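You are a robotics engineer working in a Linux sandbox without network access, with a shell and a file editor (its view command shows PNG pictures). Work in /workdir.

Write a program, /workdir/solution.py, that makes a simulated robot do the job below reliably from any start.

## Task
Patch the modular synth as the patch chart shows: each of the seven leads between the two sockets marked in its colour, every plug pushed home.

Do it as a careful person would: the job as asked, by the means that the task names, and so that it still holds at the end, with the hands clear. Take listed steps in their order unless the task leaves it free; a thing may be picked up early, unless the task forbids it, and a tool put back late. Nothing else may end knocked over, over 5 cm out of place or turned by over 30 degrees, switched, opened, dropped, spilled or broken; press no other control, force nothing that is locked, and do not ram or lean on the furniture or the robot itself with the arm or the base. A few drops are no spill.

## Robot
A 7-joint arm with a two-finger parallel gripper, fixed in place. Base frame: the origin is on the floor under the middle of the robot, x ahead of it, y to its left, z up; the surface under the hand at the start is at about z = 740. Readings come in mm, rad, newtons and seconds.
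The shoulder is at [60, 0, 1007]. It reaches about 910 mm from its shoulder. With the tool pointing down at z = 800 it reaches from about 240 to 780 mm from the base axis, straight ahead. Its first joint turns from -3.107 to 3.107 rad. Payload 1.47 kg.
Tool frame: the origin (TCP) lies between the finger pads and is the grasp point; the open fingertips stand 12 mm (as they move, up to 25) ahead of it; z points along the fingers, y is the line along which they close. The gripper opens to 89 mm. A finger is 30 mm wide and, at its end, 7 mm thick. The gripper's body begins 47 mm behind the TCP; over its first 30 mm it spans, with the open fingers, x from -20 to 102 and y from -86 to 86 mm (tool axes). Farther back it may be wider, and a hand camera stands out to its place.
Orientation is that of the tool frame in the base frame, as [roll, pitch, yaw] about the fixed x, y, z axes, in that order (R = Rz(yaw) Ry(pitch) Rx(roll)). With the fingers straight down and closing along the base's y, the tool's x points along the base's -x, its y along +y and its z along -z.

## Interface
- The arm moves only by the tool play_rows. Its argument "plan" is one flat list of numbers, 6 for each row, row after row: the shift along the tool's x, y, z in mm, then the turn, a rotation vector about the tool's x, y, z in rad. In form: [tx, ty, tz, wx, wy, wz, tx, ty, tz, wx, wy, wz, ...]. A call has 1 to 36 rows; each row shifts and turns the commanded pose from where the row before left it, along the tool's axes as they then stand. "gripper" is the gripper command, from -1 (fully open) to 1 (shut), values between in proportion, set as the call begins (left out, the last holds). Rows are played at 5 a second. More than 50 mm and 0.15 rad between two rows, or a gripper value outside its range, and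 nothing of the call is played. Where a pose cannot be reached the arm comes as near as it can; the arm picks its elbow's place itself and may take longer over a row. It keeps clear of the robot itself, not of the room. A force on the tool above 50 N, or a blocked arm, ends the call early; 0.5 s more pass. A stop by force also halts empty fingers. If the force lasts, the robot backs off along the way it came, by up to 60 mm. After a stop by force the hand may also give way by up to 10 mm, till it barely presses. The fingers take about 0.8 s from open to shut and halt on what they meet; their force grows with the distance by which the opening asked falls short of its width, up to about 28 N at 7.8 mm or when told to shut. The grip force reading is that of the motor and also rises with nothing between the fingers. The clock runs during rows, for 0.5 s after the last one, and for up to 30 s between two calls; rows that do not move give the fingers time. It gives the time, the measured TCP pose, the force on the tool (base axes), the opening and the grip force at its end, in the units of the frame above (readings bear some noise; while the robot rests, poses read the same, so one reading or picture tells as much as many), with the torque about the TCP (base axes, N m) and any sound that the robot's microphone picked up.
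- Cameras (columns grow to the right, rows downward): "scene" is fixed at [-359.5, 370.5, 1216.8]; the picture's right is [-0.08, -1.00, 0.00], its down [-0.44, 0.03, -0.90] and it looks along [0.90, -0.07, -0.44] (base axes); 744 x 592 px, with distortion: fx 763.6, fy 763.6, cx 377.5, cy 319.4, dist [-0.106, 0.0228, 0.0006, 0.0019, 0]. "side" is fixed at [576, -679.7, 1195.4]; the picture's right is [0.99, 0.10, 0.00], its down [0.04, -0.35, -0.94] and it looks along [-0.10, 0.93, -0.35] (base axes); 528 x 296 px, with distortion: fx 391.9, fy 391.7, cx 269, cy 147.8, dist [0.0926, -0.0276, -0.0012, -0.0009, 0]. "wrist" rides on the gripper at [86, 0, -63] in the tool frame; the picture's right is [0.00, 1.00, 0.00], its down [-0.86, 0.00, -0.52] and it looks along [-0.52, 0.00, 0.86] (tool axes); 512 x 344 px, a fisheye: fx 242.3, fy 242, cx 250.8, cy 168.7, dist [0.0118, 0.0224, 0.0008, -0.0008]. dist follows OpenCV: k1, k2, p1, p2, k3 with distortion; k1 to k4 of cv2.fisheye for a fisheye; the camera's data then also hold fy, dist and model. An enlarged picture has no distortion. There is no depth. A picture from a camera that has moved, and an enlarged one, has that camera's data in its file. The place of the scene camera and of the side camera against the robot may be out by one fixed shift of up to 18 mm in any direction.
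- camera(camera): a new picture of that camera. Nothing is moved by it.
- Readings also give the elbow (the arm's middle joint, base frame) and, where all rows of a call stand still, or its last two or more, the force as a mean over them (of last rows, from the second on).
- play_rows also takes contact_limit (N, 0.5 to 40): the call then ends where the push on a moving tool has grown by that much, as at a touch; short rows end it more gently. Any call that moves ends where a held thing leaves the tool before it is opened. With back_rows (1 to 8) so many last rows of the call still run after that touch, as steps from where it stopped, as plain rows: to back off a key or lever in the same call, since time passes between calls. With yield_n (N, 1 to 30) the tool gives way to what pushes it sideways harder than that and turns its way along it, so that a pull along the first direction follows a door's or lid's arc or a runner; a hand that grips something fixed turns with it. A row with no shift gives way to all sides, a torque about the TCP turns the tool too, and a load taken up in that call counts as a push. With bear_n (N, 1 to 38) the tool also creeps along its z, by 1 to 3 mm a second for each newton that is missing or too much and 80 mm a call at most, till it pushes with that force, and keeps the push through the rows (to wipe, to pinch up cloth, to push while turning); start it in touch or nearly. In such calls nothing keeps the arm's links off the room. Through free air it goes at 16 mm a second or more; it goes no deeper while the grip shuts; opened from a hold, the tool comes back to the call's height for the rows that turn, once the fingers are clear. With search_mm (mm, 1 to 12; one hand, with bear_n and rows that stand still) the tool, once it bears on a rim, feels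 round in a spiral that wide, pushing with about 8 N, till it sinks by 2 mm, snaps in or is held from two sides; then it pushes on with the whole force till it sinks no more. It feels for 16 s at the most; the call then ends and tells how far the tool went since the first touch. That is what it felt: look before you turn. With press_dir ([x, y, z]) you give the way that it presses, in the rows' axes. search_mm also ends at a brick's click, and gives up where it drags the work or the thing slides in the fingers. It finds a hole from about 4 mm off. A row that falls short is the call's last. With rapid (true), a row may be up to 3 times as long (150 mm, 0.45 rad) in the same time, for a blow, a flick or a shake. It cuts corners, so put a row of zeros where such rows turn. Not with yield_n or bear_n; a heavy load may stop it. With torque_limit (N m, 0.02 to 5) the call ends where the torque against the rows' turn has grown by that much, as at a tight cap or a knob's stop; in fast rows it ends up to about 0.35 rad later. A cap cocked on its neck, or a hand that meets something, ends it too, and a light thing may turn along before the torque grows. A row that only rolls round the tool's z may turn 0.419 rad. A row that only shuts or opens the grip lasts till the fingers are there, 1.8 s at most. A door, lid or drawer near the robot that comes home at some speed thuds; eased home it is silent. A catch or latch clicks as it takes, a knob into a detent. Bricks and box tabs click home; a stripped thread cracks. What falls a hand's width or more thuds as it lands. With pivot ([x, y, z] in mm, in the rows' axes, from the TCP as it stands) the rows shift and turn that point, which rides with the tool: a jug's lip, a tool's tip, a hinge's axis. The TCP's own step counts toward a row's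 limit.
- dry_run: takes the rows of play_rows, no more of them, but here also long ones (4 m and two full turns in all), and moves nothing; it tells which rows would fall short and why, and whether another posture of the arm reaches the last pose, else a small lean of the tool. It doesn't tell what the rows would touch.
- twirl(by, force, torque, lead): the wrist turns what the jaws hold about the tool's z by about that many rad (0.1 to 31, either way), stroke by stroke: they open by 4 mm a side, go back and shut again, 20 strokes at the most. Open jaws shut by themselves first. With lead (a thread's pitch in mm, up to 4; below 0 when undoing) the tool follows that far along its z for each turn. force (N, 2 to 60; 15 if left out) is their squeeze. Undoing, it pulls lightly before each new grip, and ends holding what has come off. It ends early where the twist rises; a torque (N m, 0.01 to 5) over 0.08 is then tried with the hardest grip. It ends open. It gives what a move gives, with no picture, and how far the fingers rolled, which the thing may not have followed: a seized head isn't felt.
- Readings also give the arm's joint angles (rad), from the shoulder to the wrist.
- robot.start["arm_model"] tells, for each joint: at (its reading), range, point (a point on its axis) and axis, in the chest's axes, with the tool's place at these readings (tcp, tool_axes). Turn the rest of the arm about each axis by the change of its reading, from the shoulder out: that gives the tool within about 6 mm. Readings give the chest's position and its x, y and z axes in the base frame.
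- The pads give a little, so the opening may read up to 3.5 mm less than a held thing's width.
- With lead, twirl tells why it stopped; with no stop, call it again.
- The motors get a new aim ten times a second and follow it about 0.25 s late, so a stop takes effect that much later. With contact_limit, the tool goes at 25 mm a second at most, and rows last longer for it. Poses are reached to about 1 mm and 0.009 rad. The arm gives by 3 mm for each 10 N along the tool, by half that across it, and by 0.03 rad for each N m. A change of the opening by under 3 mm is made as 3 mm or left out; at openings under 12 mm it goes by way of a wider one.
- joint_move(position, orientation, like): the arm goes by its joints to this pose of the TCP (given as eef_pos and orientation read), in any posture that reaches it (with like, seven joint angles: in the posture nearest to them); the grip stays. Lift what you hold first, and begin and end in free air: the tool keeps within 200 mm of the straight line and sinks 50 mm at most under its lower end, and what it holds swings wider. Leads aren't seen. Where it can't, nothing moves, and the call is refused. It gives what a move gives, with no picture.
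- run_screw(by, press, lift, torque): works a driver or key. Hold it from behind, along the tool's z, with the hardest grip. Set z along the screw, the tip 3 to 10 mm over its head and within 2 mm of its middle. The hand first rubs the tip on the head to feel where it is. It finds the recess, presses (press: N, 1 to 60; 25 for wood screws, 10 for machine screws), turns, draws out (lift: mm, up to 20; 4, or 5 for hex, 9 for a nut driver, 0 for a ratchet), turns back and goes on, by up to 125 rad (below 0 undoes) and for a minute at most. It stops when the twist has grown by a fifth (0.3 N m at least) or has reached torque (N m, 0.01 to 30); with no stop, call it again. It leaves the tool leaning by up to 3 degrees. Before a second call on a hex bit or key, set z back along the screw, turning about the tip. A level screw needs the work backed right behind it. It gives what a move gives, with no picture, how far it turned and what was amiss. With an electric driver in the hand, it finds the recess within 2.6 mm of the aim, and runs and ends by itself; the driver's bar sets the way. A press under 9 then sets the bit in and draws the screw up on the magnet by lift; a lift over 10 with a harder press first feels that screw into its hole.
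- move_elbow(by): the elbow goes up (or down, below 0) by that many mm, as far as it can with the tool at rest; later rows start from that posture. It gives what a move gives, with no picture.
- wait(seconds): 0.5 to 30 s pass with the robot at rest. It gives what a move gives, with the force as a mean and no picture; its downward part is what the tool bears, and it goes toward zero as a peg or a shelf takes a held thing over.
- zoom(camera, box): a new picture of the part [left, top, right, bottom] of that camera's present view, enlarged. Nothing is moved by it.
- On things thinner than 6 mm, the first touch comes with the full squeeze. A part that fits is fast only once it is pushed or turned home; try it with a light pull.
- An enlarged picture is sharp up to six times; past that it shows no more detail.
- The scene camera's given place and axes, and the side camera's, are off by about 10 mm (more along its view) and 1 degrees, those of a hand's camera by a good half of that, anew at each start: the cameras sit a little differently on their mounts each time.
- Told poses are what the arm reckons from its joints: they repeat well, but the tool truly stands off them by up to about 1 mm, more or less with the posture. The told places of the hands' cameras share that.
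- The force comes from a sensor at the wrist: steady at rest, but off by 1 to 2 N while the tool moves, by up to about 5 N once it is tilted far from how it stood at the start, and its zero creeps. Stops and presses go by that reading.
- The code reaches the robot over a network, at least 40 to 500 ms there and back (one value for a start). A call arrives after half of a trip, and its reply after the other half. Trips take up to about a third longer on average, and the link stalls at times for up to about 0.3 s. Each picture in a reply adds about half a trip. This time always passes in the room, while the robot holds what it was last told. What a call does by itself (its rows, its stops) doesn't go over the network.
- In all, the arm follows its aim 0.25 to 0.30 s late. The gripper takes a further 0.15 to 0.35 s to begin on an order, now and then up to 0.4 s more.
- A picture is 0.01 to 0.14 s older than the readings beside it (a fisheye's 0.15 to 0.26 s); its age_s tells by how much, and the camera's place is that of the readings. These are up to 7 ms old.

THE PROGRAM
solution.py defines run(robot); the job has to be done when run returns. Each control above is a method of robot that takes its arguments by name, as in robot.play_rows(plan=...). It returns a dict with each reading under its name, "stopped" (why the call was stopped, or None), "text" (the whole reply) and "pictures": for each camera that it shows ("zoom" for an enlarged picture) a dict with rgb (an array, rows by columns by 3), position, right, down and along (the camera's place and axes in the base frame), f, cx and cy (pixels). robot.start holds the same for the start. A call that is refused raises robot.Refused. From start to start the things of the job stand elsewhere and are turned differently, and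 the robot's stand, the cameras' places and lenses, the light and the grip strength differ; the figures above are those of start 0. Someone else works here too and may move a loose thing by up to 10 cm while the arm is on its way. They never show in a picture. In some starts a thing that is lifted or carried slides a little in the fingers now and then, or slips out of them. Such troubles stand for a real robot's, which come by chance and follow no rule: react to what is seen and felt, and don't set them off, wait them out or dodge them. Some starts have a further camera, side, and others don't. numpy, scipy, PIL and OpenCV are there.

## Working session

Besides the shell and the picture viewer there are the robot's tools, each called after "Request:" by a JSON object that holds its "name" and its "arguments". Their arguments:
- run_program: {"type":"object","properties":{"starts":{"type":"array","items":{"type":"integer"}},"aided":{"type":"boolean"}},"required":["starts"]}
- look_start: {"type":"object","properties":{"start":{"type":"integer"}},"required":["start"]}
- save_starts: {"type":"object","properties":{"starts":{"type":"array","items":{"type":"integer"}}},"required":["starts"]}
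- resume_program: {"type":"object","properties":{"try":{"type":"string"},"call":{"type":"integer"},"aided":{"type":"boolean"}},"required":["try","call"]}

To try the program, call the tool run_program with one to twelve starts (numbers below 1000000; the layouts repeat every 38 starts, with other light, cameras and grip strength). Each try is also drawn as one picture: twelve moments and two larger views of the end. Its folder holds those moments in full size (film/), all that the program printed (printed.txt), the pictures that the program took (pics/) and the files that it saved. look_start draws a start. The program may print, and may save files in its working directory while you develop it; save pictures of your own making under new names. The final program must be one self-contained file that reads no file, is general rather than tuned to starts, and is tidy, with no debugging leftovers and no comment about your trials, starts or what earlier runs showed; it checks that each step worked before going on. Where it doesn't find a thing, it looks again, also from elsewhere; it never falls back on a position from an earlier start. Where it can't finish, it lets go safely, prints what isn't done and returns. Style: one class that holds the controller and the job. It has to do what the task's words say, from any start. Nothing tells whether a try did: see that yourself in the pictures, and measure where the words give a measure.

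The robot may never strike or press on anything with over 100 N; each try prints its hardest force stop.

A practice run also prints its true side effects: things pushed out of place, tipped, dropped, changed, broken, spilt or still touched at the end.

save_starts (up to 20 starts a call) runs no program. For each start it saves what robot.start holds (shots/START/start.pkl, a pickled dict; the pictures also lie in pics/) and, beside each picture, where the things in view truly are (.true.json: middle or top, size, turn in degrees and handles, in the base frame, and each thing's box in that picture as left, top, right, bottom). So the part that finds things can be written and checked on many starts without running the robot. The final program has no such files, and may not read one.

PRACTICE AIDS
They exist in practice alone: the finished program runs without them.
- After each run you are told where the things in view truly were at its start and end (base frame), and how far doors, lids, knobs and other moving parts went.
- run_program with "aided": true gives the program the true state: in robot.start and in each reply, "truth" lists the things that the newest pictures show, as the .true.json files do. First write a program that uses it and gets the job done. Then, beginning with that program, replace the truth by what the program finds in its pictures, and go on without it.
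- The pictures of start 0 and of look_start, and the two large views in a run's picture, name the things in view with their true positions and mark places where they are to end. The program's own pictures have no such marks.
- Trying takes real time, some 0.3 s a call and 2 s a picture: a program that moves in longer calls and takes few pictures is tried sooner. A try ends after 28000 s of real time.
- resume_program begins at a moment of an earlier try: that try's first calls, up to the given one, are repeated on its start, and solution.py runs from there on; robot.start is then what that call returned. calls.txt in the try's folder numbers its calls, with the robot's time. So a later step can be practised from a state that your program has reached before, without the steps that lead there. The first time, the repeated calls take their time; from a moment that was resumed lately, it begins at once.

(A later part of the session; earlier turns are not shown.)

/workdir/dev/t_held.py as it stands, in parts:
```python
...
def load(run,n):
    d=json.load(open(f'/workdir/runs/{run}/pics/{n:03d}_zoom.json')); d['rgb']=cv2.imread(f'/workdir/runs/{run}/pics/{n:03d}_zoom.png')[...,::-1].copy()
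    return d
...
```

```bash
cd /workdir; cat src/66_plug.py src/68_main.py; cat dev/rec.py dev/e6.py dev/hi.sh
```

```text
    # ------------------------------------------------------------ plugging in

    def stand_ups(self, held, place, camera, back):
        """Tracks that stand a level plug up, beginning so far before a socket's place; each with its cost."""
        level = carrying(held, place - back * heading(camera) + UP * 85, camera)
        raised, *onward = [presenting(held, place - min(back, ahead) * heading(camera) + UP * height, camera)
                           for ahead, height in ((60, 48), (0, 22), (0, 4 - DETENT))]
        (first, last), costs = self.chain.postures([level, raised])
        traced, follows = self.chain.trace(first[None], [glide(level, raised, 24)])
        for track, works in ((self.chain.sweep(first, last, 0, 0), np.isfinite(costs[1])), (traced[0], follows[0])):
            rest, arrives = self.chain.trace(track[-1:], [onward])
            aside = np.cross(self.chain.forward(track)[0] - level.p, unit(raised.p - level.p))
            if np.isfinite(costs[0]) and works and arrives[0] and np.linalg.norm(aside, axis=1).max() < 20:
                tight = np.maximum(0, 3 - self.spare(np.vstack([track[::2], rest[0]]), NARROW).min())
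                yield 0.3 * self.chain.strain(track)[0].max() + self.chain.strain(rest[0])[0].max() + tight, track

    def entry(self, held, socket, favoured):
        """The best way for a held plug into a socket, turned about so far to the side: cost, heading and track."""
        place, ahead = self.room.synth.out(socket_place(socket)), bearing_of(self.room.synth.R[:, 1])
        options = []
        for side in SIDES:
            room = self.room.clearance([presenting(held, place - UP * (DETENT - 4), ahead + side)], NARROW)[0]
            cost = (abs(side - favoured) + 3 * max(0, -side * favoured) + max(0, 6 - room) / 10
                    + sum(2 * np.exp(-(wrapped(ahead + side - camera) / 0.35) ** 2) for camera in self.barred)
                    + self.doubt * self.random.random())
            options += [(cost + extra, ahead + side, back) for back, extra in ((120, 0), (70, 0.4), (20, 1.2)) if room > -2]
        best = 12, None, None
        for cost, camera, back in sorted(options):
            if cost < best[0] - 0.4:
                for strain, track in self.stand_ups(held, place, camera, back):
                    if cost + strain < best[0]:
                        best = cost + strain, camera, track
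        return best

    def plan_lead(self, colour):
        """Note, for either way that a lead may bend from its first plug, that plug's best socket and the cost.

        The plug goes, if it can, where the cord then bends toward the lead's other socket.
        """
        standing, options = self.room.plugs, {1: [], -1: []}
        for first, second in permutations(self.patch[colour]):
            self.room.plugs = standing + (first,)
            then = self.entry(AS_TAKEN, second, 0.0)[0]
            self.room.plugs = standing
            for way in options:
                away = way * (second[1] - first[1]) < 0
                options[way].append((self.entry(AS_TAKEN, first, -way * ASKEW)[0] + then + away, first))
        self.firsts = {way: min(choices) for way, choices in options.items()}

    def stand_up(self, track):
        """Go to the beginning of a track and along it; returns whether there was a way."""
        level, raised = self.chain.poses(track[[0, -1]])
        with suppress(NoWay):
            self.travel(level, tethered=True, like=track[0])
            stops = self.stops_along(track, self.opening, None, (-5, -np.inf)) or [len(track) - 1]
            return self.go_along(track, stops, raised)
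        return False

    def bring(self, colour):
        """Take the held plug to above its socket; returns the socket and the hand's heading there."""
        synth, anchor = self.room.synth, self.anchor(colour)
        way = self.litter.bend(colour, self.held.out_of(self.tool))
        if anchor is None:
            socket, favoured = self.firsts[way][1], -way * ASKEW
        else:
            (socket,), favoured = set(self.patch[colour]) - set(self.room.plugs), 0.0
        place = synth.out(socket_place(socket))
        self.lift()
        self.check_held((2.0, 1.0, 0.12))
        _, camera, track = self.entry(self.held, socket, favoured)
        if track is None:
            raise NoWay("there is no room for the hand at the socket")
        if anchor is None:
            landing = synth.out([socket_place(socket)[0] + LANDING[0] * way, LANDING[1], -PANEL_HEIGHT])
            landing += self.room.edge.R[:, 1] * max(0, 35 - self.room.edge.into(landing)[1])
            self.lay_out(landing, place, self.chain.poses(track[:1])[0].R)
            self.hints[colour] = [(3 * landing + place) / 4]
        else:
            self.shift(UP * max(0, TABLE + 130 - self.tool.p[2]) + 30 * unit(anchor - self.tool.p))
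        for _ in range(3):
            self.barred.append(camera)
            if self.stand_up(track):
                self.nudge(presenting(self.held, place + UP * 22, camera), 3.0)
                self.barred = []
                return socket, camera
            _, camera, track = self.entry(self.held, socket, favoured)
            if track is None:
                break
        raise NoWay("there is no way to the socket")

    def find_socket(self, socket):
        """Where a socket is, as seen between the fingers or else by the bare sockets around it."""
        synth, bare = self.room.synth, set(SOCKETS) - set(self.room.plugs)
        place = synth.out(socket_place(socket))
        around = [other for other in bare if abs(other[1] - socket[1]) <= 3]
        for radius, reach, sockets in ((30, 4, [socket]), (120, 7, around)):
            view = self.picture(place, radius)
            found = find_sockets(view, synth, reach, sockets, 3.5)
            if found:
                seen = view.at_height(list(found.values()), place[2])
                return place + np.median(seen - synth.out([socket_place(other) for other in found]), 0)
        raise Failed("no socket is seen")

    def depth_in(self, place):
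        return place[2] - self.tool.out(self.held.tip)[2]

    def hover(self, tip, camera, tolerance):
        """Stand the held plug upright with its tip at a place close by."""
        pose = presenting(self.held, tip, camera)
        if not 0.9 < np.arccos(self.held.a[2]) < 1.5 or self.room.clearance([pose], self.opening)[0] < -3:
            raise Failed("the plug has turned in the fingers")
        self.nudge(pose, tolerance)

    def set_in(self, colour, socket, camera):
        """Set the held plug into a socket down to the detent, pecking where the hole is likeliest."""
        self.check_held((1.5, 0.7, 0.08))
        self.hover(self.room.synth.out(socket_place(socket)) + UP * 11, camera, 2.0)
        place = self.find_socket(socket)
        self.check_held((1.0, 0.7, 0.08))
        along, across = np.meshgrid(np.arange(-5, 5.1, 0.25), np.arange(-3, 3.1, 0.25))
        holes = place + along[..., None] * heading(camera) + across[..., None] * heading(camera + np.pi / 2)
        belief = (1 + (along / 1.3) ** 2 + (across / 1.0) ** 2) ** -2
        for _ in range(10):
            best = np.unravel_index(cv2.GaussianBlur(belief, (0, 0), 2.5).argmax(), belief.shape)
            self.hover(holes[best] + UP * 2.5, camera, 0.4)
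            self.feel(-UP, 8)
            for _ in range(2):
                self.feel(-UP, DETENT + 3 - self.depth_in(place), 8)
                self.check_held((0.7, 0.7, 0.05))
                if not RIM_DEPTH + 1 < self.depth_in(place) < DETENT - 2:
                    break
            if self.depth_in(place) > RIM_DEPTH + 1.7:
                return place
            sight = unit(self.held.tip - self.eye.p)
            slide = np.clip(self.depth_in(place) - RIM_DEPTH, -4, 4) / (self.tool.R @ sight)[2]
            self.held = Plug(self.held.p + slide * sight, self.held.a)
            missed = np.linalg.norm((holes - self.tool.out(self.held.tip))[..., :2], axis=-1)
            belief *= 1 - 0.9 * np.exp(-missed ** 4)
            self.shift(UP * 5)
        raise Failed(f"the {colour} plug did not find its socket")

    def press(self, force, yielding, rocking=None):
        """Bear down on a plug, rocking it to and fro along a heading if one is given."""
        rows = np.zeros((6, 6))
        if rocking is not None:
            rows = np.outer([1, 1, -1, -1, -1, -1, 1, 1], np.r_[1.3 * heading(rocking) @ self.tool.R, 0, 0, 0])
        self.play(rows, bear_n=force, yield_n=yielding, press_dir=(-UP @ self.tool.R).tolist())

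    def ease_off(self, rest):
        """Rise until the hand bears on the plug no more than it did at rest."""
        for _ in range(4):
            load = self.force[2] - rest[2]
            if load < 4:
                break
            self.shift(UP * (1 + 0.2 * load), still=2)

    def take_by_neck(self, place, camera, wide):
        """Close the fingers just behind the barrel of a plug that stands in a socket, at about its detent."""
        for height in PIN_LENGTH - DETENT + np.array([0, 0, 4]):
            self.play([np.zeros(6)] * 3, opening=wide)
            self.nudge(pushing(place + UP * height, camera), 0.8)
            self.play([np.zeros(6)] * 2, opening=0)
            if self.opening < 9:
                break
            self.feel(-UP, 6, 8)

    def push_home(self, socket, place, camera):
        """Take a standing plug behind its barrel and push until it is down; returns whether it is."""
        self.held, self.heard = None, ""
        others = replace(self.room, plugs=set(self.room.plugs) - {socket})
        wide = next((gap for gap in (GAP + 4, GAP) if others.clearance([self.tool], gap)[0] > 3), NARROW)
        self.take_by_neck(place, camera, wide)
        rest, down = self.force, False
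        yielding = 2.5 + np.linalg.norm(rest[:2])
        for force, rocking in ((14, None), (22, None), (30, None), (38, None), (38, camera)):
            if self.opening < 2.5:
                self.forget(socket)
                self.shift(UP * 25)
                raise Failed("the plug did not stay in its socket")
            self.press(force, yielding, rocking)
            down = self.tool.out(LEDGE)[2] < place[2] + BARREL_LENGTH + 2 and 5 < self.opening < 8.5
            if down or "snap" in self.heard:
                self.press(max(force, 22), yielding)
                break
        self.ease_off(rest)
        self.play([np.zeros(6)] * 3, opening=wide)
        return down or "snap" in self.heard

    def forget(self, socket):
        """Note that a socket is bare again."""
        self.room.plugs = tuple(other for other in self.room.plugs if other != socket)
        self.seated.discard(socket)

    def withdraw(self):
        """Draw the open fingers back from the synth and tip them down, so that no cord stays on the hand."""
        back = -unit(self.tool.R[:, 2] * [1, 1, 0])
        self.shift(UP * 12 + 40 * back)
        for length, lean in ((65, 0.7), (45, 0.5)):
            with suppress(NoWay):
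                return self.travel(Frame(self.tool.p + length * back + UP * 30, leaning(bearing_of(-back), lean)),
                                   tethered=True)

    def plug_in(self, colour):
        """Put the next plug of a lead into its socket."""
        if self.is_free(colour):
            self.plan_lead(colour)
        self.take(colour)
        socket, camera = self.bring(colour)
        place = self.set_in(colour, socket, camera)
        self.room.plugs += (socket,)
        if self.push_home(socket, place, camera) or self.push_home(socket, place, camera):
            self.seated.add(socket)
        self.withdraw()

    # ------------------------------------------------------------ the whole job

    def prepare(self):
        self.find_synth()
        self.patch = self.read_patch()
        self.calibrate()
        front = self.look_at(self.room.synth.out([0, -170, -PANEL_HEIGHT]), 400, 290)
        self.room.edge = find_edge(front, self.room.synth)
        self.survey()

    def let_go(self, colour):
        """After a step has failed: put down what is held, and lift the open hand clear."""
        if self.held and self.opening > 5:
            with suppress(Failed):
                self.shift(UP * 20)
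                self.lay_down(colour)
        self.held = None
        self.hints[colour].insert(0, self.tool.out(CORNER) * [1, 1, 0] + UP * TABLE)
        self.release()

    def patch_lead(self, colour, failures):
        """Plug in what is loose of a lead, until so many steps have failed."""
        self.doubt, self.missed, self.barred, self.draws = 0.0, [], [], 0
        while failures and not set(self.patch[colour]) <= set(self.room.plugs):
            try:
                self.plug_in(colour)
                self.doubt, self.missed = 0.0, []
            except Failed as trouble:
                print(f"{colour} lead: {trouble}")
                self.doubt += 0.5
                failures -= 1
                self.let_go(colour)
                with suppress(Failed):
                    self.check_synth()

    def undone(self):
        return [colour for colour in COLOURS if colour not in self.patch or not set(self.patch[colour]) <= self.seated]

    def park(self):
        """Take the empty hand up and away from the leads."""
        with suppress(Failed):
            self.look_at(self.room.synth.out([0, -120, 0]), 420, 250)

    def work(self):
        try:
            self.prepare()
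            for _ in range(2):
                for colour in lead_order(self.patch):
                    self.patch_lead(colour, 6)
        except Failed as trouble:
            print(trouble)
        if self.room:
            self.park()
        print("Not done: " + ", ".join(self.undone()) if self.undone() else "All seven leads are patched.")


def run(robot):
    Patcher(robot).work()
import pickle, time, sys, os, traceback
np.set_printoptions(precision=2, suppress=True, linewidth=200)
LOG=open('log.txt','a',buffering=1)
def log(*a): print(*a,file=LOG)
class Rec:
    """dev proxy: logs calls"""
    def __init__(s, robot, n=0):
        s._r=robot; s.start=robot.start; s.Refused=robot.Refused; s.n=n; s.t0=time.time(); s.truth=robot.start.get('truth'); s.t=robot.start.get('t',0); s.maxf=0
    def __getattr__(s, name):
        f=getattr(s._r,name)
        def call(**k):
            s.n+=1
            try: r=f(**k)
            except s.Refused as e: log(f'   [{s.n}] {name} REFUSED',str(e)[:30],np.round(k.get('like',0),1)); s.n-=1; raise
            if r.get('truth') is not None and r.get('pictures'): s.truth=r['truth']
            o={a:(np.round(b,2).tolist() if isinstance(b,(list,float)) else b) for a,b in k.items() if a not in('plan','like','orientation','position','press_dir')}
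            if 'eef_pos' in r:
                s.t=r['t']
                log(f"   [{s.n} t={r['t']}] {name} {len(k.get('plan',[]))//6} {o or ''} p={r['eef_pos']} F={r['wrist_force']} w={r['gripper_width']} q={np.round(r['joint angles'],1).tolist()}", r.get('heard',''), (r['stopped'] or '')[:70], r.get('fell short',''))
            else:
                log(f"   [{s.n}] {name} {o}")
                if name=='zoom' and k['camera']=='wrist' and J[0] is not None and DISC:
                    j=J[0]; v=View.of(r['pictures']['zoom']); R=v.frame.R@j.eye.R.T; p=v.frame.p-R@j.eye.p
                    log('   disc base',p-j.tool.p,'cam',v.frame.p-j.tool.out(j.eye.p),'rot(mrad)',1000*turn_between(j.tool.R,R),'z',j.tool.R[:,2],'x',j.tool.R[:,0])
            return r
        return call
def fmt(x):
    if isinstance(x,Plug): return f'Plug({x.p},{x.a})'
    if isinstance(x,Grip): return f'Grip({np.degrees(x.angle):.0f},{x.side},{x.along:.0f},{np.degrees(x.roll):.0f})'
    if isinstance(x,View): return 'V'
    if isinstance(x,Frame): return f'F({x.p})'
    if isinstance(x,(list,tuple)): return '['+','.join(fmt(y) for y in x[:4])+']'
    if isinstance(x,dict): return str(list(x))
    if isinstance(x,np.ndarray) and x.ndim>1: return f'{x[0].round(1)}..{x[-1].round(1)}' if x.shape[1]==7 else 'M'
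    if isinstance(x,(float,np.floating)): return f'{x:.2f}'
    return str(x)
J=[None]; DISC=False
def checkpoint(tag):
    j=J[0]; d={k:v for k,v in j.__dict__.items() if k not in('robot','reply','random')}
    d['sightings']=[(replace(v,rgb=v.rgb[:,:,:0],likes=None),f) for v,f in d['sightings']]
    d['litter']={c:np.packbits(m) for c,m in j.litter.maps.items()}
    def plain(x):
        if hasattr(x,'__dataclass_fields__'): return ('@',type(x).__name__,{k:plain(v) for k,v in x.__dict__.items()})
        if isinstance(x,dict): return {k:plain(v) for k,v in x.items()}
        if isinstance(x,(list,tuple)): return type(x)(plain(y) for y in x)
        return x
    os.makedirs('ck',exist_ok=True); pickle.dump(plain(d),open(f'ck_{j.robot.n}.pkl','wb')); log(f'CK {j.robot.n} {tag}')
def restore(robot,tr,n):
    def back(x):
        if isinstance(x,tuple) and len(x)==3 and isinstance(x[0],str) and x[0]=='@': return globals()[x[1]](**{k:back(v) for k,v in x[2].items()})
        if isinstance(x,dict): return {k:back(v) for k,v in x.items()}
        if isinstance(x,(list,tuple)): return type(x)(back(y) for y in x)
        return x
    j=Patcher.__new__(Patcher); j.__dict__=back(pickle.load(open(f'/workdir/runs/{tr}/ck_{n}.pkl','rb')))
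    L=Litter()
    for c,m in j.litter.items(): L.maps[c]=np.unpackbits(m)[:L.maps[c].size].reshape(L.maps[c].shape).astype(bool)
    j.litter=L; j.robot=Rec(robot,n); j.reply=robot.start
    j.__dict__.setdefault('bias',np.zeros(3)); j.random=np.random.default_rng(1); j.__dict__.setdefault('doubt',0.0)
    J[0]=j; return j
SNAP=set()
def snap(tag,cams=('scene',)):
    j=J[0]
    for cam in cams:
        try:
            v=View.of(J[1]['pictures'][cam]); c=v.project(j.room.synth.out([0,-50,40])); s=v.focal[0]*270/np.linalg.norm(j.room.synth.p-v.frame.p)
            H,W=v.rgb.shape[:2]
            r=j.robot.zoom(camera=cam,box=[int(max(0,c[0]-s)),int(max(0,c[1]-.8*s)),int(min(W,c[0]+s)),int(min(H,c[1]+.8*s))])
            cv2.imwrite(f'd_{j.robot.n:04d}_{tag}.jpg',r['pictures']['zoom']['rgb'][...,::-1])
        except Exception as e: log('snap failed',e)
def trace(owner,names):
    for name in names:
        def wrap(f,name=name):
            def g(*a,**k):
                args=a[1:] if owner is Patcher else a
                if owner is Patcher: log(f'> {name}',*map(fmt,args))
                try: r=f(*a,**k)
                except Failed as e:
                    log(f'! {name} Failed: {e}')
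                    if name in('grasp','set_in','push_home','bring'): scene(name)
                    raise
                j=J[0]
                if r is not None or name in('check_held',): log(f'< {name}',fmt(r),*(['held',fmt(j.held)] if name in('check_held',) else []))
                if name in SNAP: snap(name)
                return r
            return g
        if owner is Patcher: setattr(Patcher,name,wrap(getattr(Patcher,name)))
        else: globals()[name]=wrap(globals()[name])
trace(Patcher,'find_synth read_patch calibrate survey locate plugs_near seen_anew grasp release hoist lay_down close_on handy_spots first_passable lay_out tug let_go draw_near take check_held bring find_socket withdraw set_in push_home plug_in entry sight_synth check_synth plan_lead take_by_neck draw_out'.split())
trace(None,['fit_plug','fit_rims'])
def near(tag,point,r=70):
    j=J[0]; v=View.of(J[1]['pictures']['scene']); c=v.project(point); s=max(45,v.focal[0]*r/np.linalg.norm(point-v.frame.p))
    H,W=v.rgb.shape[:2]
    a=j.robot.zoom(camera='scene',box=[int(max(0,c[0]-s)),int(max(0,c[1]-.8*s)),int(min(W,c[0]+s)),int(min(H,c[1]+.8*s))])['pictures']['zoom']['rgb']
    cv2.imwrite(f'n_{j.robot.n:04d}_{tag}.jpg',a[...,::-1])
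def scene(tag):
    j=J[0]; p=j.tool.out(CORNER); near('f_'+tag,p,90)
    v=j.picture(p,45); cv2.imwrite(f'n_{j.robot.n:04d}_w_{tag}.jpg',v.rgb[...,::-1])
def here(robot,tr,ck,n,start):
    j=restore(robot,tr,ck); j.robot.n=n; J.append(pickle.load(open(f'/workdir/shots/{start}/start.pkl','rb')))
    j.note(j.robot.wait(seconds=0.5)); return j
_pl=Patcher.patch_lead
def pl(j,colour,n):
    if set(j.patch[colour])<=set(j.room.plugs): return
    _pl(j,colour,n); print(colour,[int(s in j.seated) for s in j.patch[colour]],round(j.robot.t),end='; '); checkpoint(colour)
    if not set(j.patch[colour])<=set(j.room.plugs): raise Failed('gave up')
Patcher.patch_lead=pl
_pr=Patcher.prepare
def pr(j): _pr(j); checkpoint('prepared')
Patcher.prepare=pr
def run(robot):
    j=Patcher(Rec(robot)); J[0]=j; J.append(robot.start)
    SNAP.update('withdraw tug let_go draw_out lay_down'.split())
    try: j.work()
    except Exception as e: print(repr(e)); log(traceback.format_exc())
#!/bin/bash
# hi.sh RUN [from-pattern] [n]: high-level log
awk -v pat="${2:-CK .* prepared}" '$0~pat{f=1} f' /workdir/runs/$1/log.txt | awk '
/^   \[[0-9]+ t=/{match($0,/[0-9]+/); n=substr($0,RSTART,RLENGTH); if($0~/thud|click|force on the tool (rose|above|went)|blocked|left the/) print "  ",n,substr($0,length($0)-60); next}
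/REFUSED/{if(n!=last) print "   REF",n,substr($0,length($0)-38); last=n; next}
/^(! |CK |> (let_go|tug|lay_down|survey|set_in)|< (draw_near|plugs_near|push_home|first_passable|fit_rims))/{print n,$0}' | sed -e 's/  */ /g; s/,\[V,V\]//g; s/Plug//g; s/\.\([0-9]\)[0-9]\([] ]\)/.\1\2/g; s/fit_rims.*,\([0-9.]*\)\]$/rims \1/' | cut -c1-150 | awk '/rims/{r=r" "$NF; next} {if(r){print "   rims"r; r=""} print}' | head -${3:-60}
```

```bash
cd /workdir; cat src/40_room.py src/45_grips.py
```

```text
# ---------------------------------------------------------------- keeping clear of the room

def box_points(low, high, step):
    """Points all over the faces of a box."""
    ticks = [np.linspace(a, b, int(np.ceil((b - a) / step)) + 1) for a, b in zip(low, high)]
    points = np.stack(np.meshgrid(*ticks), -1).reshape(-1, 3)
    return points[((points == low) | (points == high)).any(1)]


def box_distance(points, low, high):
    out = np.maximum(np.subtract(low, points), np.subtract(points, high))
    return np.linalg.norm(np.maximum(out, 0), axis=-1) + np.minimum(out.max(-1), 0)


def from_case(synth, points):
    """How far points are from the synth's case, seen from above."""
    return box_distance(synth.into(points)[..., :2], (-CASE_U, CASE_V[0]), (CASE_U, CASE_V[1]))


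def hand_outline(opening):
    """Points on the hand, in the tool frame, and the room that each should have."""
    half = opening / 2
    fingers = np.vstack([box_points((-15, half, -10), (15, half + 8, CORNER[2]), 10),
                         box_points((-11, half, -25), (11, half + 16, 12), 16)])
    body = np.vstack([box_points(low, high, 22) for low, high in (
        ((-14, -max(54, half + 42), -75), (14, max(54, half + 42), -30)),
        ((-22, -53, -70), (22, 53, -42)), ((-32, -53, -110), (32, 53, -70)),
        ((-39, -50, -180), (39, 50, -110)), ((-58, -22, -122), (-30, 22, -72)),
        ((40, -8, -122), (72, 8, -90)))])
    camera = CAMERA + box_points((-14, -14, -27), (14, 14, 0), 14) @ turn([0, CAMERA_TILT, 0]).T
    return (np.vstack([fingers, fingers * [1, -1, 1], body, camera]),
            np.repeat([0.0, 3.0, 7.0], [2 * len(fingers), len(body), len(camera)]))


def link_spheres(joint_points, tool_places):
    """Centres of spheres of LINK_RADIUS that cover forearm and wrist."""
    elbow, wrist, flange = joint_points[:, 3], joint_points[:, 5], joint_points[:, 6]
    back = unit(flange - tool_places)
    return np.stack([elbow + (wrist - elbow) * share for share in (0.3, 0.55, 0.8, 1.0)]
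                    + [flange + back * 50, flange + back * 95], 1)


@dataclass
class Room:
    """What stands in the way: table, synth, chart, standing plugs and the unknown to the sides."""
    synth: Frame
    chart: Frame
    column: np.ndarray
    plugs: tuple = ()
    edge: Frame = None

    def distance(self, points, near=None):
        """How far points are from all but the table; around `near` nothing unknown stands."""
        local = self.synth.into(points)
        gap = np.minimum(box_distance(local, (-CASE_U, CASE_V[0], -99), (CASE_U, CASE_V[1], 0)),
                         box_distance(local, (-170, KNOB_V - 12, 0), (170, KNOB_V + 12, 20)))
        gap = np.minimum(gap, box_distance(self.chart.into(points), *CHART_BOX) - 6)
        gap = np.minimum(gap, np.maximum(np.linalg.norm(points[..., :2] - self.column[:2], axis=-1) - 55,
                                         points[..., 2] - self.column[2] - 55))
        for socket in self.plugs:
            off = local - socket_place(socket)
            radial = np.linalg.norm(off[..., :2], axis=-1) - BARREL_RADIUS
            gap = np.minimum(gap, np.maximum(radial, off[..., 2] - PLUG_BACK - 4))
        aside = np.maximum(WORK_U - np.abs(local[..., 0]), points[..., 2] - TABLE - UNKNOWN_HEIGHT)
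        if near is not None:
            aside = np.maximum(aside, 115 - np.linalg.norm((points - near)[..., :2], axis=-1))
        return np.minimum(np.minimum(gap, aside), WORK_V - local[..., 1])

    def clearance(self, poses, opening, spheres=None, near=None):
        """The room to spare at each pose, for the hand and, if given, for the links' spheres."""
        outline, room = hand_outline(opening)
        points = np.array([pose.out(outline) for pose in poses])
        gap = (np.minimum(self.distance(points, near), points[..., 2] - TABLE + 4) - room).min(1)
        if spheres is not None:
            links = np.minimum(self.distance(spheres, near), spheres[..., 2] - TABLE)
            gap = np.minimum(gap, links.min(1) - LINK_RADIUS)
        return gap

    def from_loops(self, poses):
        """How far the hand is, at each pose, from where the cords of the standing plugs may loop."""
        outline = hand_outline(GAP)[0][::3]
        local = self.synth.into([pose.out(outline) for pose in poses])
        gap = np.full(len(poses), 200.0)
        for socket in self.plugs:
            radial = np.linalg.norm((local - socket_place(socket))[..., :2], axis=-1)
            gap = np.minimum(gap, np.maximum(radial - LOOP_RADIUS, local[..., 2] - LOOP_HEIGHT).min(1))
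        return gap

    def on_table(self, points):
        """How far places are within the free part of the table."""
        level = points * [1, 1, 0] + UP * (TABLE + 45)
        return np.minimum(self.distance(level), self.edge.into(level)[..., 1])

    def hides(self, eye, point):
        line = point + np.linspace(0.06, 1, 40)[:, None] * (eye - point)
        return self.distance(line, point).min() < 0


def glide(start, goal, count=None):
    """Poses straight from start to goal, so many or a row apart."""
    twist = turn_between(start.R, goal.R)
    count = count or int(max(np.linalg.norm(goal.p - start.p) / 45, np.linalg.norm(twist) / 0.135)) + 1
    return [Frame(start.p + (goal.p - start.p) * share, turn(twist * share) @ start.R)
            for share in np.arange(1, count + 1) / count]


def rows_along(start, poses):
    rows = []
    for pose in poses:
        rows.append(np.r_[start.into(pose.p), turn_between(start.R, pose.R) @ start.R])
        start = pose
    return rows


class Litter:
    """A map of where each lead was last seen to lie on the table."""
    CELL, LOW, HIGH = 4.0, np.array([-200.0, -800.0]), np.array([900.0, 800.0])

    def __init__(self):
        columns, rows = ((self.HIGH - self.LOW) / self.CELL).astype(int)
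        self.maps = {colour: np.zeros((rows, columns), bool) for colour in COLOURS}

    def note(self, view, grey, synth):
        grid = plane_grid(upright(0, 0, TABLE + 3, 0), *(np.arange(low, high, self.CELL)
                                                         for low, high in zip(self.LOW, self.HIGH)))
        rgb, valid = view.sample(grid)
        valid &= rgb.sum(-1) > 0.25 * grey.sum()
        for height in np.linspace(0, PANEL_HEIGHT, 5):
            valid &= from_case(synth, grid + (view.frame.p - grid) * height / (view.frame.p[2] - TABLE)) > 1
        for colour, like in view.likes.items():
            self.maps[colour][valid] = view.sample(grid, cv2.dilate(like, np.ones((3, 3))))[0][valid] > 0.6

    def places(self, colour):
        """Where a lead lies; wide patches of its colour are something else."""
        wide = ndimage.binary_dilation(ndimage.binary_opening(self.maps[colour], np.ones((7, 7))), iterations=4)
        cells = self.LOW + self.CELL * np.argwhere(self.maps[colour] & ~wide)[:, ::-1]
        return np.column_stack([cells, np.full(len(cells), TABLE)])

    def bend(self, colour, plug):
        """1 if, looking the way its pin points, most of a plug's lead lies to its left, else -1."""
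        offsets = self.places(colour) - plug.middle
        near = offsets[np.linalg.norm(offsets, axis=1) < 180]
        return 1 if (near @ np.cross(UP, plug.a)).sum() > 0 else -1

    def at(self, points, but):
        """Whether any lead but one lies at these points."""
        others = np.any([seen for colour, seen in self.maps.items() if colour != but], 0)
        cells = np.round((points[..., :2] - self.LOW) / self.CELL).astype(int)
        return others[np.clip(cells[..., 1], 0, len(others) - 1), np.clip(cells[..., 0], 0, others.shape[1] - 1)]


# ---------------------------------------------------------------- grips

def lowest_corner(pose):
    """The height of the lowest corner of the fingertips, opened for a plug."""
    return pose.out([[x, y * (GAP / 2 + 7), CORNER[2]] for x in (-15, 15) for y in (-1, 1)])[:, 2].min()


@dataclass(frozen=True)
class Grip:
    """How the hand holds a barrel: at an angle to it, the camera on the pin's side (1) or the cord's."""
    angle: float
    side: int
    along: float
    roll: float = 0.0

    @property
    def for_plugging(self):
        return replace(self, roll=0.0) in PLUGGING

    @property
    def steep(self):
        """The like grip with the hand more nearly upright, to lay the plug down with."""
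        return replace(self, angle=np.clip(self.angle, *np.radians([60, 120])), roll=0.0)

    def down(self, plug):
        return turn(plug.a * self.roll) @ unit(plug.a * plug.a[2] - UP)

    def on(self, plug):
        """The hand's pose: the fingertips' lowest corner so far along the plug, past its axis or on the table."""
        eased = Plug(plug.p, unit(plug.a * [1, 1, 0.5])) if plug.on_table else plug
        down, c, s = self.down(eased), np.cos(self.angle), np.sin(self.angle)
        R = axes(eased.a * c + down * s, self.side * (eased.a * s - down * c))
        corner = CORNER * [self.side * (1 if c >= 0 else -1), 1, 1]
        pose = Frame(plug.behind(self.along) + GRIP_DEPTH * down - R @ corner, R)
        if plug.on_table:
            return pose.shifted(UP * (TABLE + BARREL_RADIUS - GRIP_DEPTH - lowest_corner(pose)))
        return pose

    def before(self, plug):
        """The pose from which the hand takes a last look and closes in."""
        pose = self.on(plug)
        return pose.shifted(-45 * pose.R[:, 2] - 10 * self.down(plug))


def centred(angle):
    """How far along a plug the fingertips' lowest corner is when the pads are centred on its barrel."""
    slope = np.tan(angle)
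    return BARREL_LENGTH / 2 + np.clip(GRIP_DEPTH * (slope - 1 / slope) / 2, -15, 15)


PLUGGING = [Grip(np.radians(angle), -1, 28.0) for angle in (75, 79, 68)]


AS_TAKEN = Plug(np.array([-13.5, 0.0, 28.5]), np.array([-np.sin(PLUGGING[0].angle), 0.0, np.cos(PLUGGING[0].angle)]))


def presenting(held, tip, camera):
    """The hand's pose, at this heading, in which a held plug stands upright with its tip at a place."""
    R = leaning(camera, min(np.arccos(held.a[2]), FLATTEST))
    R = turn(heading(camera) * (np.cross(R @ held.a, -UP) @ heading(camera))) @ R
    return Frame(tip - R @ held.tip, R)


def carrying(held, middle, camera):
    """The hand's pose, at this heading, in which a held plug lies level about a place."""
    R = leaning(camera, np.arccos(held.a[2]) - np.pi / 2)
    return Frame(middle - R @ held.middle, R)


def pushing(shoulder, camera):
    """The hand's pose with the fingers' lower edges just behind the barrel of a standing plug."""
    R = leaning(camera, PLUGGING[0].angle)
    return Frame(shoulder + UP * (BARREL_LENGTH + 4) - R @ LEDGE, R)


def grips_on(plug):
    """Grips for plugging, and others by which a plug can only be moved about, each with what speaks against it."""
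    rolls = np.radians([0, -8, 8] if plug.on_table else [0, -15, 15, -35, 35, -60, 60, -90, 90])
    grips = list(zip((0.0, 0.3, 0.5), PLUGGING)) + [
        (3 + 0.8 * np.cos(angle) ** 2 + 0.04 * shift, Grip(angle, side, centred(angle) + shift))
        for angle, shift, side in product(np.radians([45, 60, 75, 89, 105, 120, 135]), (0, 7), (1, -1))]
    return [(cost + abs(roll) * (5 if plug.on_table else 0.4), replace(grip, roll=roll))
            for (cost, grip), roll in product(grips, rolls)]


def underfoot(views, pose):
    """How much of any lead lies where the fingers of this pose come down."""
    x, y = np.meshgrid(np.linspace(-15, 15, 11), [-19, -15, -11.5, -8.5, 8.5, 11.5, 15, 19])
    ends = pose.out(np.stack([x, y, np.full_like(x, CORNER[2])], -1)).reshape(-1, 3)
    lowest = ends[:, 2].min()
    backs = ends[ends[:, 2] < lowest + 1] - np.array([3, 6, 9, 12])[:, None, None] * pose.R[:, 2]
    points = np.vstack([ends, *backs])
    points = points[points[:, 2] < lowest + 6] * [1, 1, 0] + UP * (lowest + 3)
    seen = [np.max([view.sample(points[None], like)[0] for like in view.likes.values()], 0) for view in views]
    return np.sqrt(6 * np.min(seen, 0).mean())


def lead_order(patch):
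    """The leads in an order that fills a back socket, where possible, before the one in front of it."""
    order, left = [], dict(patch)
    while left:
        waiting = {socket for pair in left.values() for socket in pair}
        order.append(min(left, key=lambda name: (
            sum((1, column) in waiting - set(left[name]) for row, column in left[name] if row == 0),
            -sum(row for row, _ in left[name]), max(column for _, column in left[name]))))
        del left[order[-1]]
    return order
```

```bash
cd /workdir; cat > /tmp/a1.py <<'E'
import json,glob,numpy as np
for s in range(28):
    f=glob.glob(f'/workdir/shots/{s}/pics/*scene*.true.json')
    if not f: print(s,'none'); continue
    d=json.load(open(f[0]))
    if s==0: print(d if isinstance(d,dict) and len(str(d))<1500 else str(d)[:1500])
    L=d if isinstance(d,list) else d.get('things',d)
    for t in L:
        if 'synth' in t.get('name','') and 'chart' not in t.get('name',''): print(s,t.get('name'),t.get('middle') or t.get('top'),t.get('turn')); break
E
python3 /tmp/a1.py; cat dev/ck.py | head -40
```

```text
{'time_s': 0.0, 'things': [{'name': 'red patch lead', 'centre': [283.0, 505.0, 742.0], 'corners': [[315.0, 436.0, 745.0], [348.0, 466.0, 745.0], [256.0, 556.0, 742.0], [233.0, 532.0, 742.0]], 'top_z': 745.0, 'box': [146, 428, 275, 506]}, {'name': 'red patch plug', 'centre': [331.0, 419.0, 745.0], 'size': [10.0, 10.0, 50.0], 'yaw': -135.0, 'tilt': 90, 'foot_top_z': [740.0, 750.0], 'box': [272, 426, 309, 449]}, {'name': 'red patch plug', 'centre': [364.0, 448.0, 745.0], 'size': [10.0, 10.0, 50.0], 'yaw': -135.0, 'tilt': 90, 'foot_top_z': [740.0, 750.0], 'box': [246, 410, 283, 432]}, {'name': 'yellow patch lead', 'centre': [489.0, -21.0, 742.0], 'corners': [[487.0, -83.0, 742.0], [518.0,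 -76.0, 742.0], [491.0, 55.0, 745.0], [448.0, 44.0, 745.0]], 'top_z': 745.0, 'box': [579, 337, 682, 368]}, {'name': 'yellow patch plug', 'centre': [442.0, 67.0, 745.0], 'size': [10.0, 10.0, 50.0], 'yaw': -162.0, 'tilt': 90, 'foot_top_z': [740.0, 750.0], 'box': [563, 364, 600, 376]}, {'name': 'yellow patch plug', 'centre': [485.0, 79.0, 745.0], 'size': [10.0, 10.0, 50.0], 'yaw': -162.0, 'tilt': 90, 'foot_top_z': [740.0, 750.0], 'box': [545, 348, 580, 359]}, {'name': 'purple patch lead', 'centre': [802.0, -9.0, 742.0], 'corners': [[815.0, -69.0, 742.0], [844.0, -56.0, 742.0], [785.0, 66.0, 745.0], [747.0, 44.0, 745.0]], 'top_z': 745.0, 'box': [517, 251, 592, 275]}, {'name': 'purple patch plug', 'centre': [735.0, 65.0, 745.0], 'size': [10.0, 10.0, 50.0], 'yaw': -148.0, 'tilt': 90, 'foot_top_z': [740
import sys,json,re,numpy as np,cv2,glob,pickle,types,os
sys.path.insert(0,'/workdir/dev')
S=types.ModuleType('S'); sys.modules['S']=S
exec(''.join(open(f).read() for f in sorted(glob.glob('/workdir/src/*.py'))),S.__dict__)
np.set_printoptions(precision=2,suppress=True,linewidth=200)
def job(tr,n):
    def back(x):
        if isinstance(x,tuple) and len(x)==3 and isinstance(x[0],str) and x[0]=='@': return getattr(S,x[1])(**{k:back(v) for k,v in x[2].items()})
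        if isinstance(x,dict): return {k:back(v) for k,v in x.items()}
        if isinstance(x,(list,tuple)): return type(x)(back(y) for y in x)
        return x
    j=S.Patcher.__new__(S.Patcher); j.__dict__=back(pickle.load(open(f'/workdir/runs/{tr}/ck_{n}.pkl','rb')))
    L=S.Litter()
    for c,m in j.litter.items(): L.maps[c]=np.unpackbits(m)[:L.maps[c].size].reshape(L.maps[c].shape).astype(bool)
    j.litter=L; return j
def view(j,run,n):
    d=json.load(open(f'/workdir/runs/{run}/pics/{n:03d}_zoom.json')); d['rgb']=cv2.imread(f'/workdir/runs/{run}/pics/{n:03d}_zoom.png')[...,::-1].copy()
    v=S.mounted(S.View.of(d),j.mount); v.likes=S.likenesses(v,j.grey); return v
```

```bash
cd /workdir; grep -n "REFUSED" runs/042_start12/log.txt | head -40; grep -n "fell short\|fall short" runs/042_start12/log.txt | head
```

```text
124:   [65] joint_move REFUSED it found no way there; nothing [ 1.1  0.6 -0.   2.9  1.5 -1.3  0.4]
126:   [66] joint_move REFUSED it found no way there; nothing [ 1.1  0.6 -0.   2.9  1.5 -1.3  0.4]
127:   [66] joint_move REFUSED it found no way there; nothing [ 1.   0.   0.   3.   1.6 -0.9  0.4]
128:   [66] joint_move REFUSED it found no way there; nothing [ 0.8 -0.3  0.1  3.   1.7 -0.7  0.4]
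180:   [95] joint_move REFUSED it found no way there; nothing [ 0.4 -1.6  0.1  3.   2.2 -0.3 -1.4]
182:   [96] joint_move REFUSED it found no way there; nothing [ 0.4 -1.6  0.1  3.   2.2 -0.3 -1.4]
184:   [97] joint_move REFUSED it found no way there; nothing [ 0.4 -1.6  0.1  3.   2.2 -0.3 -1.4]
186:   [98] joint_move REFUSED it found no way there; nothing [ 0.4 -1.6  0.1  3.   2.2 -0.3 -1.4]
333:   [164] joint_move REFUSED it found no way there; nothing [-1.3 -1.1  0.5  2.3  0.2  1.9 -1.6]
334:   [164] joint_move REFUSED it found no way there; nothing [-1.3 -0.9  0.5  2.2  0.1  1.8 -1.1]
336:   [165] joint_move REFUSED it found no way there; nothing [-1.3 -0.9  0.5  2.2  0.1  1.8 -1.1]
338:   [166] joint_move REFUSED it found no way there; nothing [-1.3 -1.1  0.5  2.3  0.2  1.9 -1.6]
339:   [166] joint_move REFUSED it found no way there; nothing [-1.3 -1.   0.5  2.3  0.2  1.8 -1.3]
341:   [167] joint_move REFUSED it found no way there; nothing [-1.3 -1.1  0.5  2.3  0.2  1.9 -1.6]
344:   [169] joint_move REFUSED it found no way there; nothing [-1.3 -1.2  0.6  2.4  0.3  1.9 -1.6]
345:   [169] joint_move REFUSED it found no way there; nothing [-1.3 -1.2  0.5  2.3  0.3  1.9 -1.6]
346:   [169] joint_move REFUSED it found no way there; nothing [-1.3 -1.2  0.5  2.3  0.2  1.9 -1.6]
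347:   [169] joint_move REFUSED it found no way there; nothing [-1.3 -1.2  0.5  2.3  0.2  1.9 -1.6]
348:   [169] joint_move REFUSED it found no way there; nothing [-1.3 -1.2  0.5  2.3  0.2  1.9 -1.7]
350:   [170] joint_move REFUSED it found no way there; nothing [-1.3 -1.2  0.5  2.3  0.2  1.9 -1.6]
352:   [171] joint_move REFUSED it found no way there; nothing [-1.3 -1.2  0.5  2.3  0.2  1.9 -1.6]
353:   [171] joint_move REFUSED it found no way there; nothing [-1.3 -1.2  0.5  2.3  0.2  1.9 -1.6]
355:   [172] joint_move REFUSED it found no way there; nothing [-1.3 -1.2  0.5  2.3  0.2  1.9 -1.6]
357:   [173] joint_move REFUSED it found no way there; nothing [-1.3 -1.2  0.5  2.3  0.3  1.9 -1.6]
358:   [173] joint_move REFUSED it found no way there; nothing [-1.3 -1.2  0.5  2.3  0.3  1.9 -1.6]
359:   [173] joint_move REFUSED it found no way there; nothing [-1.3 -1.2  0.5  2.3  0.2  1.9 -1.6]
361:   [174] joint_move REFUSED it found no way there; nothing [-1.3 -1.2  0.5  2.3  0.3  1.9 -1.6]
363:   [175] joint_move REFUSED it found no way there; nothing [-1.3 -1.2  0.5  2.3  0.3  1.9 -1.6]
364:   [175] joint_move REFUSED it found no way there; nothing [-1.3 -1.2  0.5  2.3  0.3  1.9 -1.6]
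366:   [176] joint_move REFUSED it found no way there; nothing [-1.3 -1.2  0.5  2.3  0.3  1.9 -1.6]
368:   [177] joint_move REFUSED it found no way there; nothing [-1.3 -1.2  0.6  2.4  0.3  1.9 -1.6]
369:   [177] joint_move REFUSED it found no way there; nothing [-1.3 -1.2  0.5  2.3  0.3  1.9 -1.6]
370:   [177] joint_move REFUSED it found no way there; nothing [-1.3 -1.2  0.5  2.3  0.3  1.9 -1.6]
371:   [177] joint_move REFUSED it found no way there; nothing [-1.3 -1.2  0.5  2.3  0.3  1.9 -1.6]
373:   [178] joint_move REFUSED it found no way there; nothing [-1.3 -1.2  0.5  2.3  0.3  1.9 -1.6]
375:   [179] joint_move REFUSED it found no way there; nothing [-1.3 -1.2  0.5  2.3  0.3  1.9 -1.6]
376:   [179] joint_move REFUSED it found no way there; nothing [-1.3 -1.2  0.5  2.3  0.3  1.9 -1.6]
378:   [180] joint_move REFUSED it found no way there; nothing [-1.3 -1.2  0.5  2.3  0.3  1.9 -1.6]
380:   [181] joint_move REFUSED it found no way there; nothing [-1.3 -1.2  0.6  2.4  0.3  1.9 -1.6]
381:   [181] joint_move REFUSED it found no way there; nothing [-1.3 -1.2  0.6  2.4  0.3  1.9 -1.6]
772:! lay_out Failed: the arm fell short of its pose
773:! bring Failed: the arm fell short of its pose
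776:! plug_in Failed: the arm fell short of its pose
```

```bash
cd /workdir; sed -n '326,345p;760,776p' runs/042_start12/log.txt | cut -c1-220; python3 - <<'E'
import json,glob
for s in range(28):
    f=glob.glob(f'/workdir/shots/{s}/pics/*scene*.true.json')
    d=json.load(open(f[0]))
    print(s,[(t['name'][:12],t['centre'],t.get('yaw')) for t in d['things'] if 'patch lead' not in t['name'] and 'plug' not in t['name'] and 'socket' not in t['name'] and 'knob' not in t['name']][:2])
E
```

```text
< entry [1.17,0.64,[-0.6 -0.2  0.   2.4 -0.3  1.  -1. ]..[-1.7  0.3  0.5  2.5  1.1  1.4 -2.7]]
> lay_out [225.02 -66.14 740.05] [ 429.19 -167.64  793.05] M
> hoist
   [160 t=251.9] joint_move 0  p=[474.6, -404.4, 894.5] F=[0.0, -0.1, -0.1] w=9.9 q=[-0.8, 0.6, -0.0, 1.5, 0.1, 1.3, 0.6]   
   [161 t=253.9] joint_move 0  p=[473.7, -399.5, 1108.7] F=[-0.1, -0.2, -0.1] w=9.9 q=[-0.7, 0.4, -0.1, 1.1, 0.0, 1.6, 0.7]   
   [162 t=256.4] joint_move 0  p=[267.5, -395.1, 1109.3] F=[-0.1, -0.4, -0.3] w=9.9 q=[-1.0, -0.1, -0.0, 1.7, -0.0, 1.5, 0.4]   
   [163 t=258.7] joint_move 0  p=[244.9, -186.8, 1108.8] F=[0.2, 0.0, -0.5] w=10.2 q=[-1.2, -0.7, 0.3, 2.2, 0.0, 1.7, -0.7]   
   [164] joint_move REFUSED it found no way there; nothing [-1.3 -1.1  0.5  2.3  0.2  1.9 -1.6]
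   [164] joint_move REFUSED it found no way there; nothing [-1.3 -0.9  0.5  2.2  0.1  1.8 -1.1]
   [164 t=260.1] joint_move 0  p=[242.2, -159.0, 1108.7] F=[0.4, 0.0, -0.7] w=10.2 q=[-1.3, -0.8, 0.4, 2.2, 0.1, 1.7, -1.0]   
   [165] joint_move REFUSED it found no way there; nothing [-1.3 -0.9  0.5  2.2  0.1  1.8 -1.1]
   [165 t=262.0] play_rows 4  p=[237.8, -131.5, 1108.9] F=[0.0, 0.0, -0.6] w=10.2 q=[-1.4, -0.9, 0.5, 2.2, 0.2, 1.8, -1.2]   
   [166] joint_move REFUSED it found no way there; nothing [-1.3 -1.1  0.5  2.3  0.2  1.9 -1.6]
   [166] joint_move REFUSED it found no way there; nothing [-1.3 -1.   0.5  2.3  0.2  1.8 -1.3]
   [166 t=263.7] play_rows 4  p=[235.1, -102.9, 1107.3] F=[0.2, 0.2, -0.8] w=10.2 q=[-1.4, -1.0, 0.5, 2.3, 0.2, 1.8, -1.4]   
   [167] joint_move REFUSED it found no way there; nothing [-1.3 -1.1  0.5  2.3  0.2  1.9 -1.6]
   [167 t=265.3] play_rows 4  p=[230.6, -62.0, 1107.8] F=[0.1, 0.1, -0.8] w=10.2 q=[-1.3, -1.2, 0.5, 2.3, 0.2, 1.9, -1.7]   
   [168 t=267.9] wait 0 {'seconds': 2} p=[230.6, -62.1, 1107.8] F=[0.2, 0.1, -0.7] w=10.2 q=[-1.3, -1.2, 0.5, 2.3, 0.2, 1.9, -1.7]   
   [169] joint_move REFUSED it found no way there; nothing [-1.3 -1.2  0.6  2.4  0.3  1.9 -1.6]
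   [169] joint_move REFUSED it found no way there; nothing [-1.3 -1.2  0.5  2.3  0.3  1.9 -1.6]
   [357] joint_move REFUSED it found no way there; nothing [-1.2 -0.8  0.5  2.2  0.2  1.9  0.2]
   [357 t=561.7] joint_move 0  p=[265.4, -111.8, 1111.7] F=[0.5, -0.3, -0.5] w=9.9 q=[-1.2, -0.8, 0.4, 2.2, 0.2, 1.8, 0.6]   
   [358] joint_move REFUSED it found no way there; nothing [-1.2 -0.8  0.5  2.2  0.2  1.9  0.2]
   [358 t=563.5] play_rows 5  p=[258.4, -95.0, 1111.1] F=[0.8, 0.0, -0.7] w=9.9 q=[-1.0, -0.8, 0.4, 2.2, 0.2, 1.9, 0.3]   
   [359] joint_move REFUSED it found no way there; nothing [-1.3 -1.1  0.6  2.2  0.3  2.  -1.4]
   [359] joint_move REFUSED it found no way there; nothing [-1.2 -1.   0.5  2.2  0.2  2.  -0.6]
   [359] joint_move REFUSED it found no way there; nothing [-1.2 -0.9  0.5  2.2  0.2  1.9 -0.2]
   [359 t=565.6] play_rows 5  p=[252.8, -78.2, 1111.3] F=[0.9, -0.1, -0.8] w=9.9 q=[-0.9, -0.8, 0.3, 2.2, 0.1, 1.9, 0.0]   
   [360] joint_move REFUSED it found no way there; nothing [-1.2 -1.   0.5  2.2  0.2  2.  -0.6]
   [360 t=566.6] play_rows 5  p=[252.2, -77.4, 1111.1] F=[1.0, 0.0, -0.8] w=9.9 q=[-0.9, -0.8, 0.3, 2.2, 0.1, 1.9, -0.0]   
   [361 t=567.5] play_rows 5  p=[252.3, -75.6, 1111.0] F=[0.9, 0.0, -0.9] w=9.9 q=[-0.9, -0.8, 0.3, 2.2, 0.1, 1.9, -0.0]   
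   [362 t=568.4] play_rows 5  p=[251.6, -75.0, 1112.2] F=[0.8, 0.1, -0.9] w=9.9 q=[-0.9, -0.8, 0.3, 2.2, 0.1, 1.9, -0.0]   
! lay_out Failed: the arm fell short of its pose
! bring Failed: the arm fell short of its pose
   [363] zoom {'camera': 'scene', 'box': [105, 154, 280, 295]}
   [364] zoom {'camera': 'wrist', 'box': [184, 193, 328, 294]}
! plug_in Failed: the arm fell short of its pose
0 []
1 []
2 []
3 []
4 []
5 []
6 []
7 []
8 []
9 []
10 []
11 []
12 []
13 []
14 []
15 []
16 []
17 []
18 []
19 []
20 []
21 []
22 []
23 []
24 []
25 []
26 []
27 []
```

```bash
cd /workdir; sed -n '/^def find_sockets/,/^def /p' src/20_synth.py; cat dev/t30.py; ls runs | tail -30 | tr '\n' ' '; tail -5 runs/042_start9/log.txt | cut -c1-200; ls runs/042_start9/pics | tail -4
```

```text
def find_sockets(view, synth, reach, sockets=SOCKETS, radius=5.2):
    """Pixels of the bare sockets that are seen, all shifted alike by up to reach from where expected."""
    cell, slack = 0.5, 1.0 + 0.12 * reach
    span = np.arange(-reach - 6, reach + 6.01, cell)
    r = np.hypot(*np.meshgrid(*[np.arange(-8, 9) * cell] * 2))
    hole, nut = r < 1.6, (r > 2.4) & (r < 3.6)
    kernel = (nut / nut.sum() - hole / hole.sum()).astype(np.float32)
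    grey = np.sqrt(view.rgb.astype(np.float32).mean(-1))
    responses = {}
    for socket in sockets:
        patch, valid = view.sample(plane_grid(Frame(synth.out(socket_place(socket)), synth.R), span, span), grey)
        responses[socket] = np.clip(cv2.filter2D(patch, -1, kernel), 0, None) * valid
    u, v = np.meshgrid(span, span)
    votes = sum(cv2.GaussianBlur(np.minimum(response, 2), (0, 0), 0.6 * slack / cell)
                for response in responses.values())
    best = (votes * (np.hypot(u, v) <= reach)).argmax()
    nearby = np.hypot(u - u.flat[best], v - v.flat[best]) <= slack
    found = {}
    for socket, response in responses.items():
        k = (response * nearby).argmax()
        if response.flat[k] * nearby.flat[k] > 0.7:
            guess = Frame(synth.out(socket_place(socket) + [u.flat[k], v.flat[k], 0]), synth.R)
            middle = socket_middle(view, grey, guess, radius)
            if middle is not None:
                found[socket] = view.project(middle)
    return found


def laid_over(places, seen, guess):
from ck import *
from S import *
import re
from multiprocessing import Pool
def cases(run):
    L=open(f'/workdir/runs/{run}/log.txt').read().split('\n'); out=[]; cur=None
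    for l in L:
        m=re.match(r'> plugs_near (\w+)',l)
        if m: cur=[m[1],[]]
        m=re.match(r'   \[(\d+)\] zoom',l)
        if m and cur: cur[1].append(int(m[1]))
        if l.startswith('< plugs_near') and cur:
            for p,a in re.findall(r'Plug\(\[([^]]*)\],\[([^]]*)\]',l):
                P=Plug(np.array(p.split(),float),unit(np.array(a.split(),float)))
                if P.bottom<TABLE+6 and len(cur[1])==2: out.append((run,cur[0],cur[1],P))
            cur=None
    return out
def pic(run,n):
    fs=sorted(glob.glob(f'/workdir/runs/{run}/pics/*_zoom.json'),key=lambda f:int(os.path.basename(f).split('_')[0]))
    zs=[int(m) for m in re.findall(r'   \[(\d+)\] zoom',open(f'/workdir/runs/{run}/log.txt').read())]
    return int(os.path.basename(fs[zs.index(n)]).split('_')[0])
def f(c):
    run,col,ns,P=c
    ck=sorted(int(x.split('_')[-1][:-4]) for x in glob.glob(f'/workdir/runs/{run}/ck_*.pkl'))[0]; j=job(run,ck)
    pair=[view(j,run,pic(run,n)) for n in ns[::-1]]
    free,s0=fit_plug(pair,col,P,None,(1.5,0.9))
    a=unit(P.a*[1,1,0]); lv=Plug(P.middle*[1,1,0]+UP*745.5+12*a,a)
    lev,s1=fit_plug(pair,col,lv,lambda p:[(p.bottom-TABLE)/0.4,p.a[2]/0.02])
    base=unit(pair[0].frame.p-pair[1].frame.p)
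    return f'{run[-7:]} {ns[1]} {col[:3]} base.a={abs(base@a):.2f} was z={P.middle[2]:.1f} az={P.a[2]:.2f} | free z={free.middle[2]:.1f} az={free.a[2]:.2f} s={s0:.2f} | level z={lev.middle[2]:.1f} az={lev.a[2]:.2f} s={s1:.2f}'
if __name__=='__main__':
    cs=[c for r in sys.argv[1:] for c in cases(r) if abs(c[3].a[2])>0.09 or c[3].middle[2]>747.5]
    with Pool(2) as p: print('\n'.join(p.map(f,cs)))
037_start2 037_start3 037_start5 037_start8 038_start1 038_start12 038_start14 038_start2 038_start4 038_start5 038_start6 038_start8 039_start5 040_start1 040_start10 040_start11 040_start2 040_start5 040_start6 040_start7 040_start9 041_start16 041_start21 041_start9 042_start12 042_start13 042_start16 042_start21 042_start24 042_start9 CK 808 white
   [809 t=1302.8] joint_move 0  p=[450.1, -130.0, 1056.9] F=[-0.2, 0.2, -0.1] w=26.0 q=[-0.3, -0.6, 0.1, 2.5, -0.5, 0.8, 0.2]   
   [810 t=1304.5] joint_move 0  p=[331.2, -63.6, 1128.9] F=[-0.7, 0.2, -0.1] w=26.0 q=[-0.1, -0.9, -0.1, 2.3, -0.1, 1.4, -0.1]   
   [811 t=1305.5] play_rows 1  p=[331.3, -63.4, 1128.5] F=[-0.8, 0.0, 0.2] w=26.0 q=[-0.1, -0.9, -0.1, 2.3, -0.1, 1.4, -0.0]   
   [812] zoom {'camera': 'wrist', 'box': [122, 20, 385, 204]}
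873_zoom.json
873_zoom.png
877_zoom.json
877_zoom.png
```

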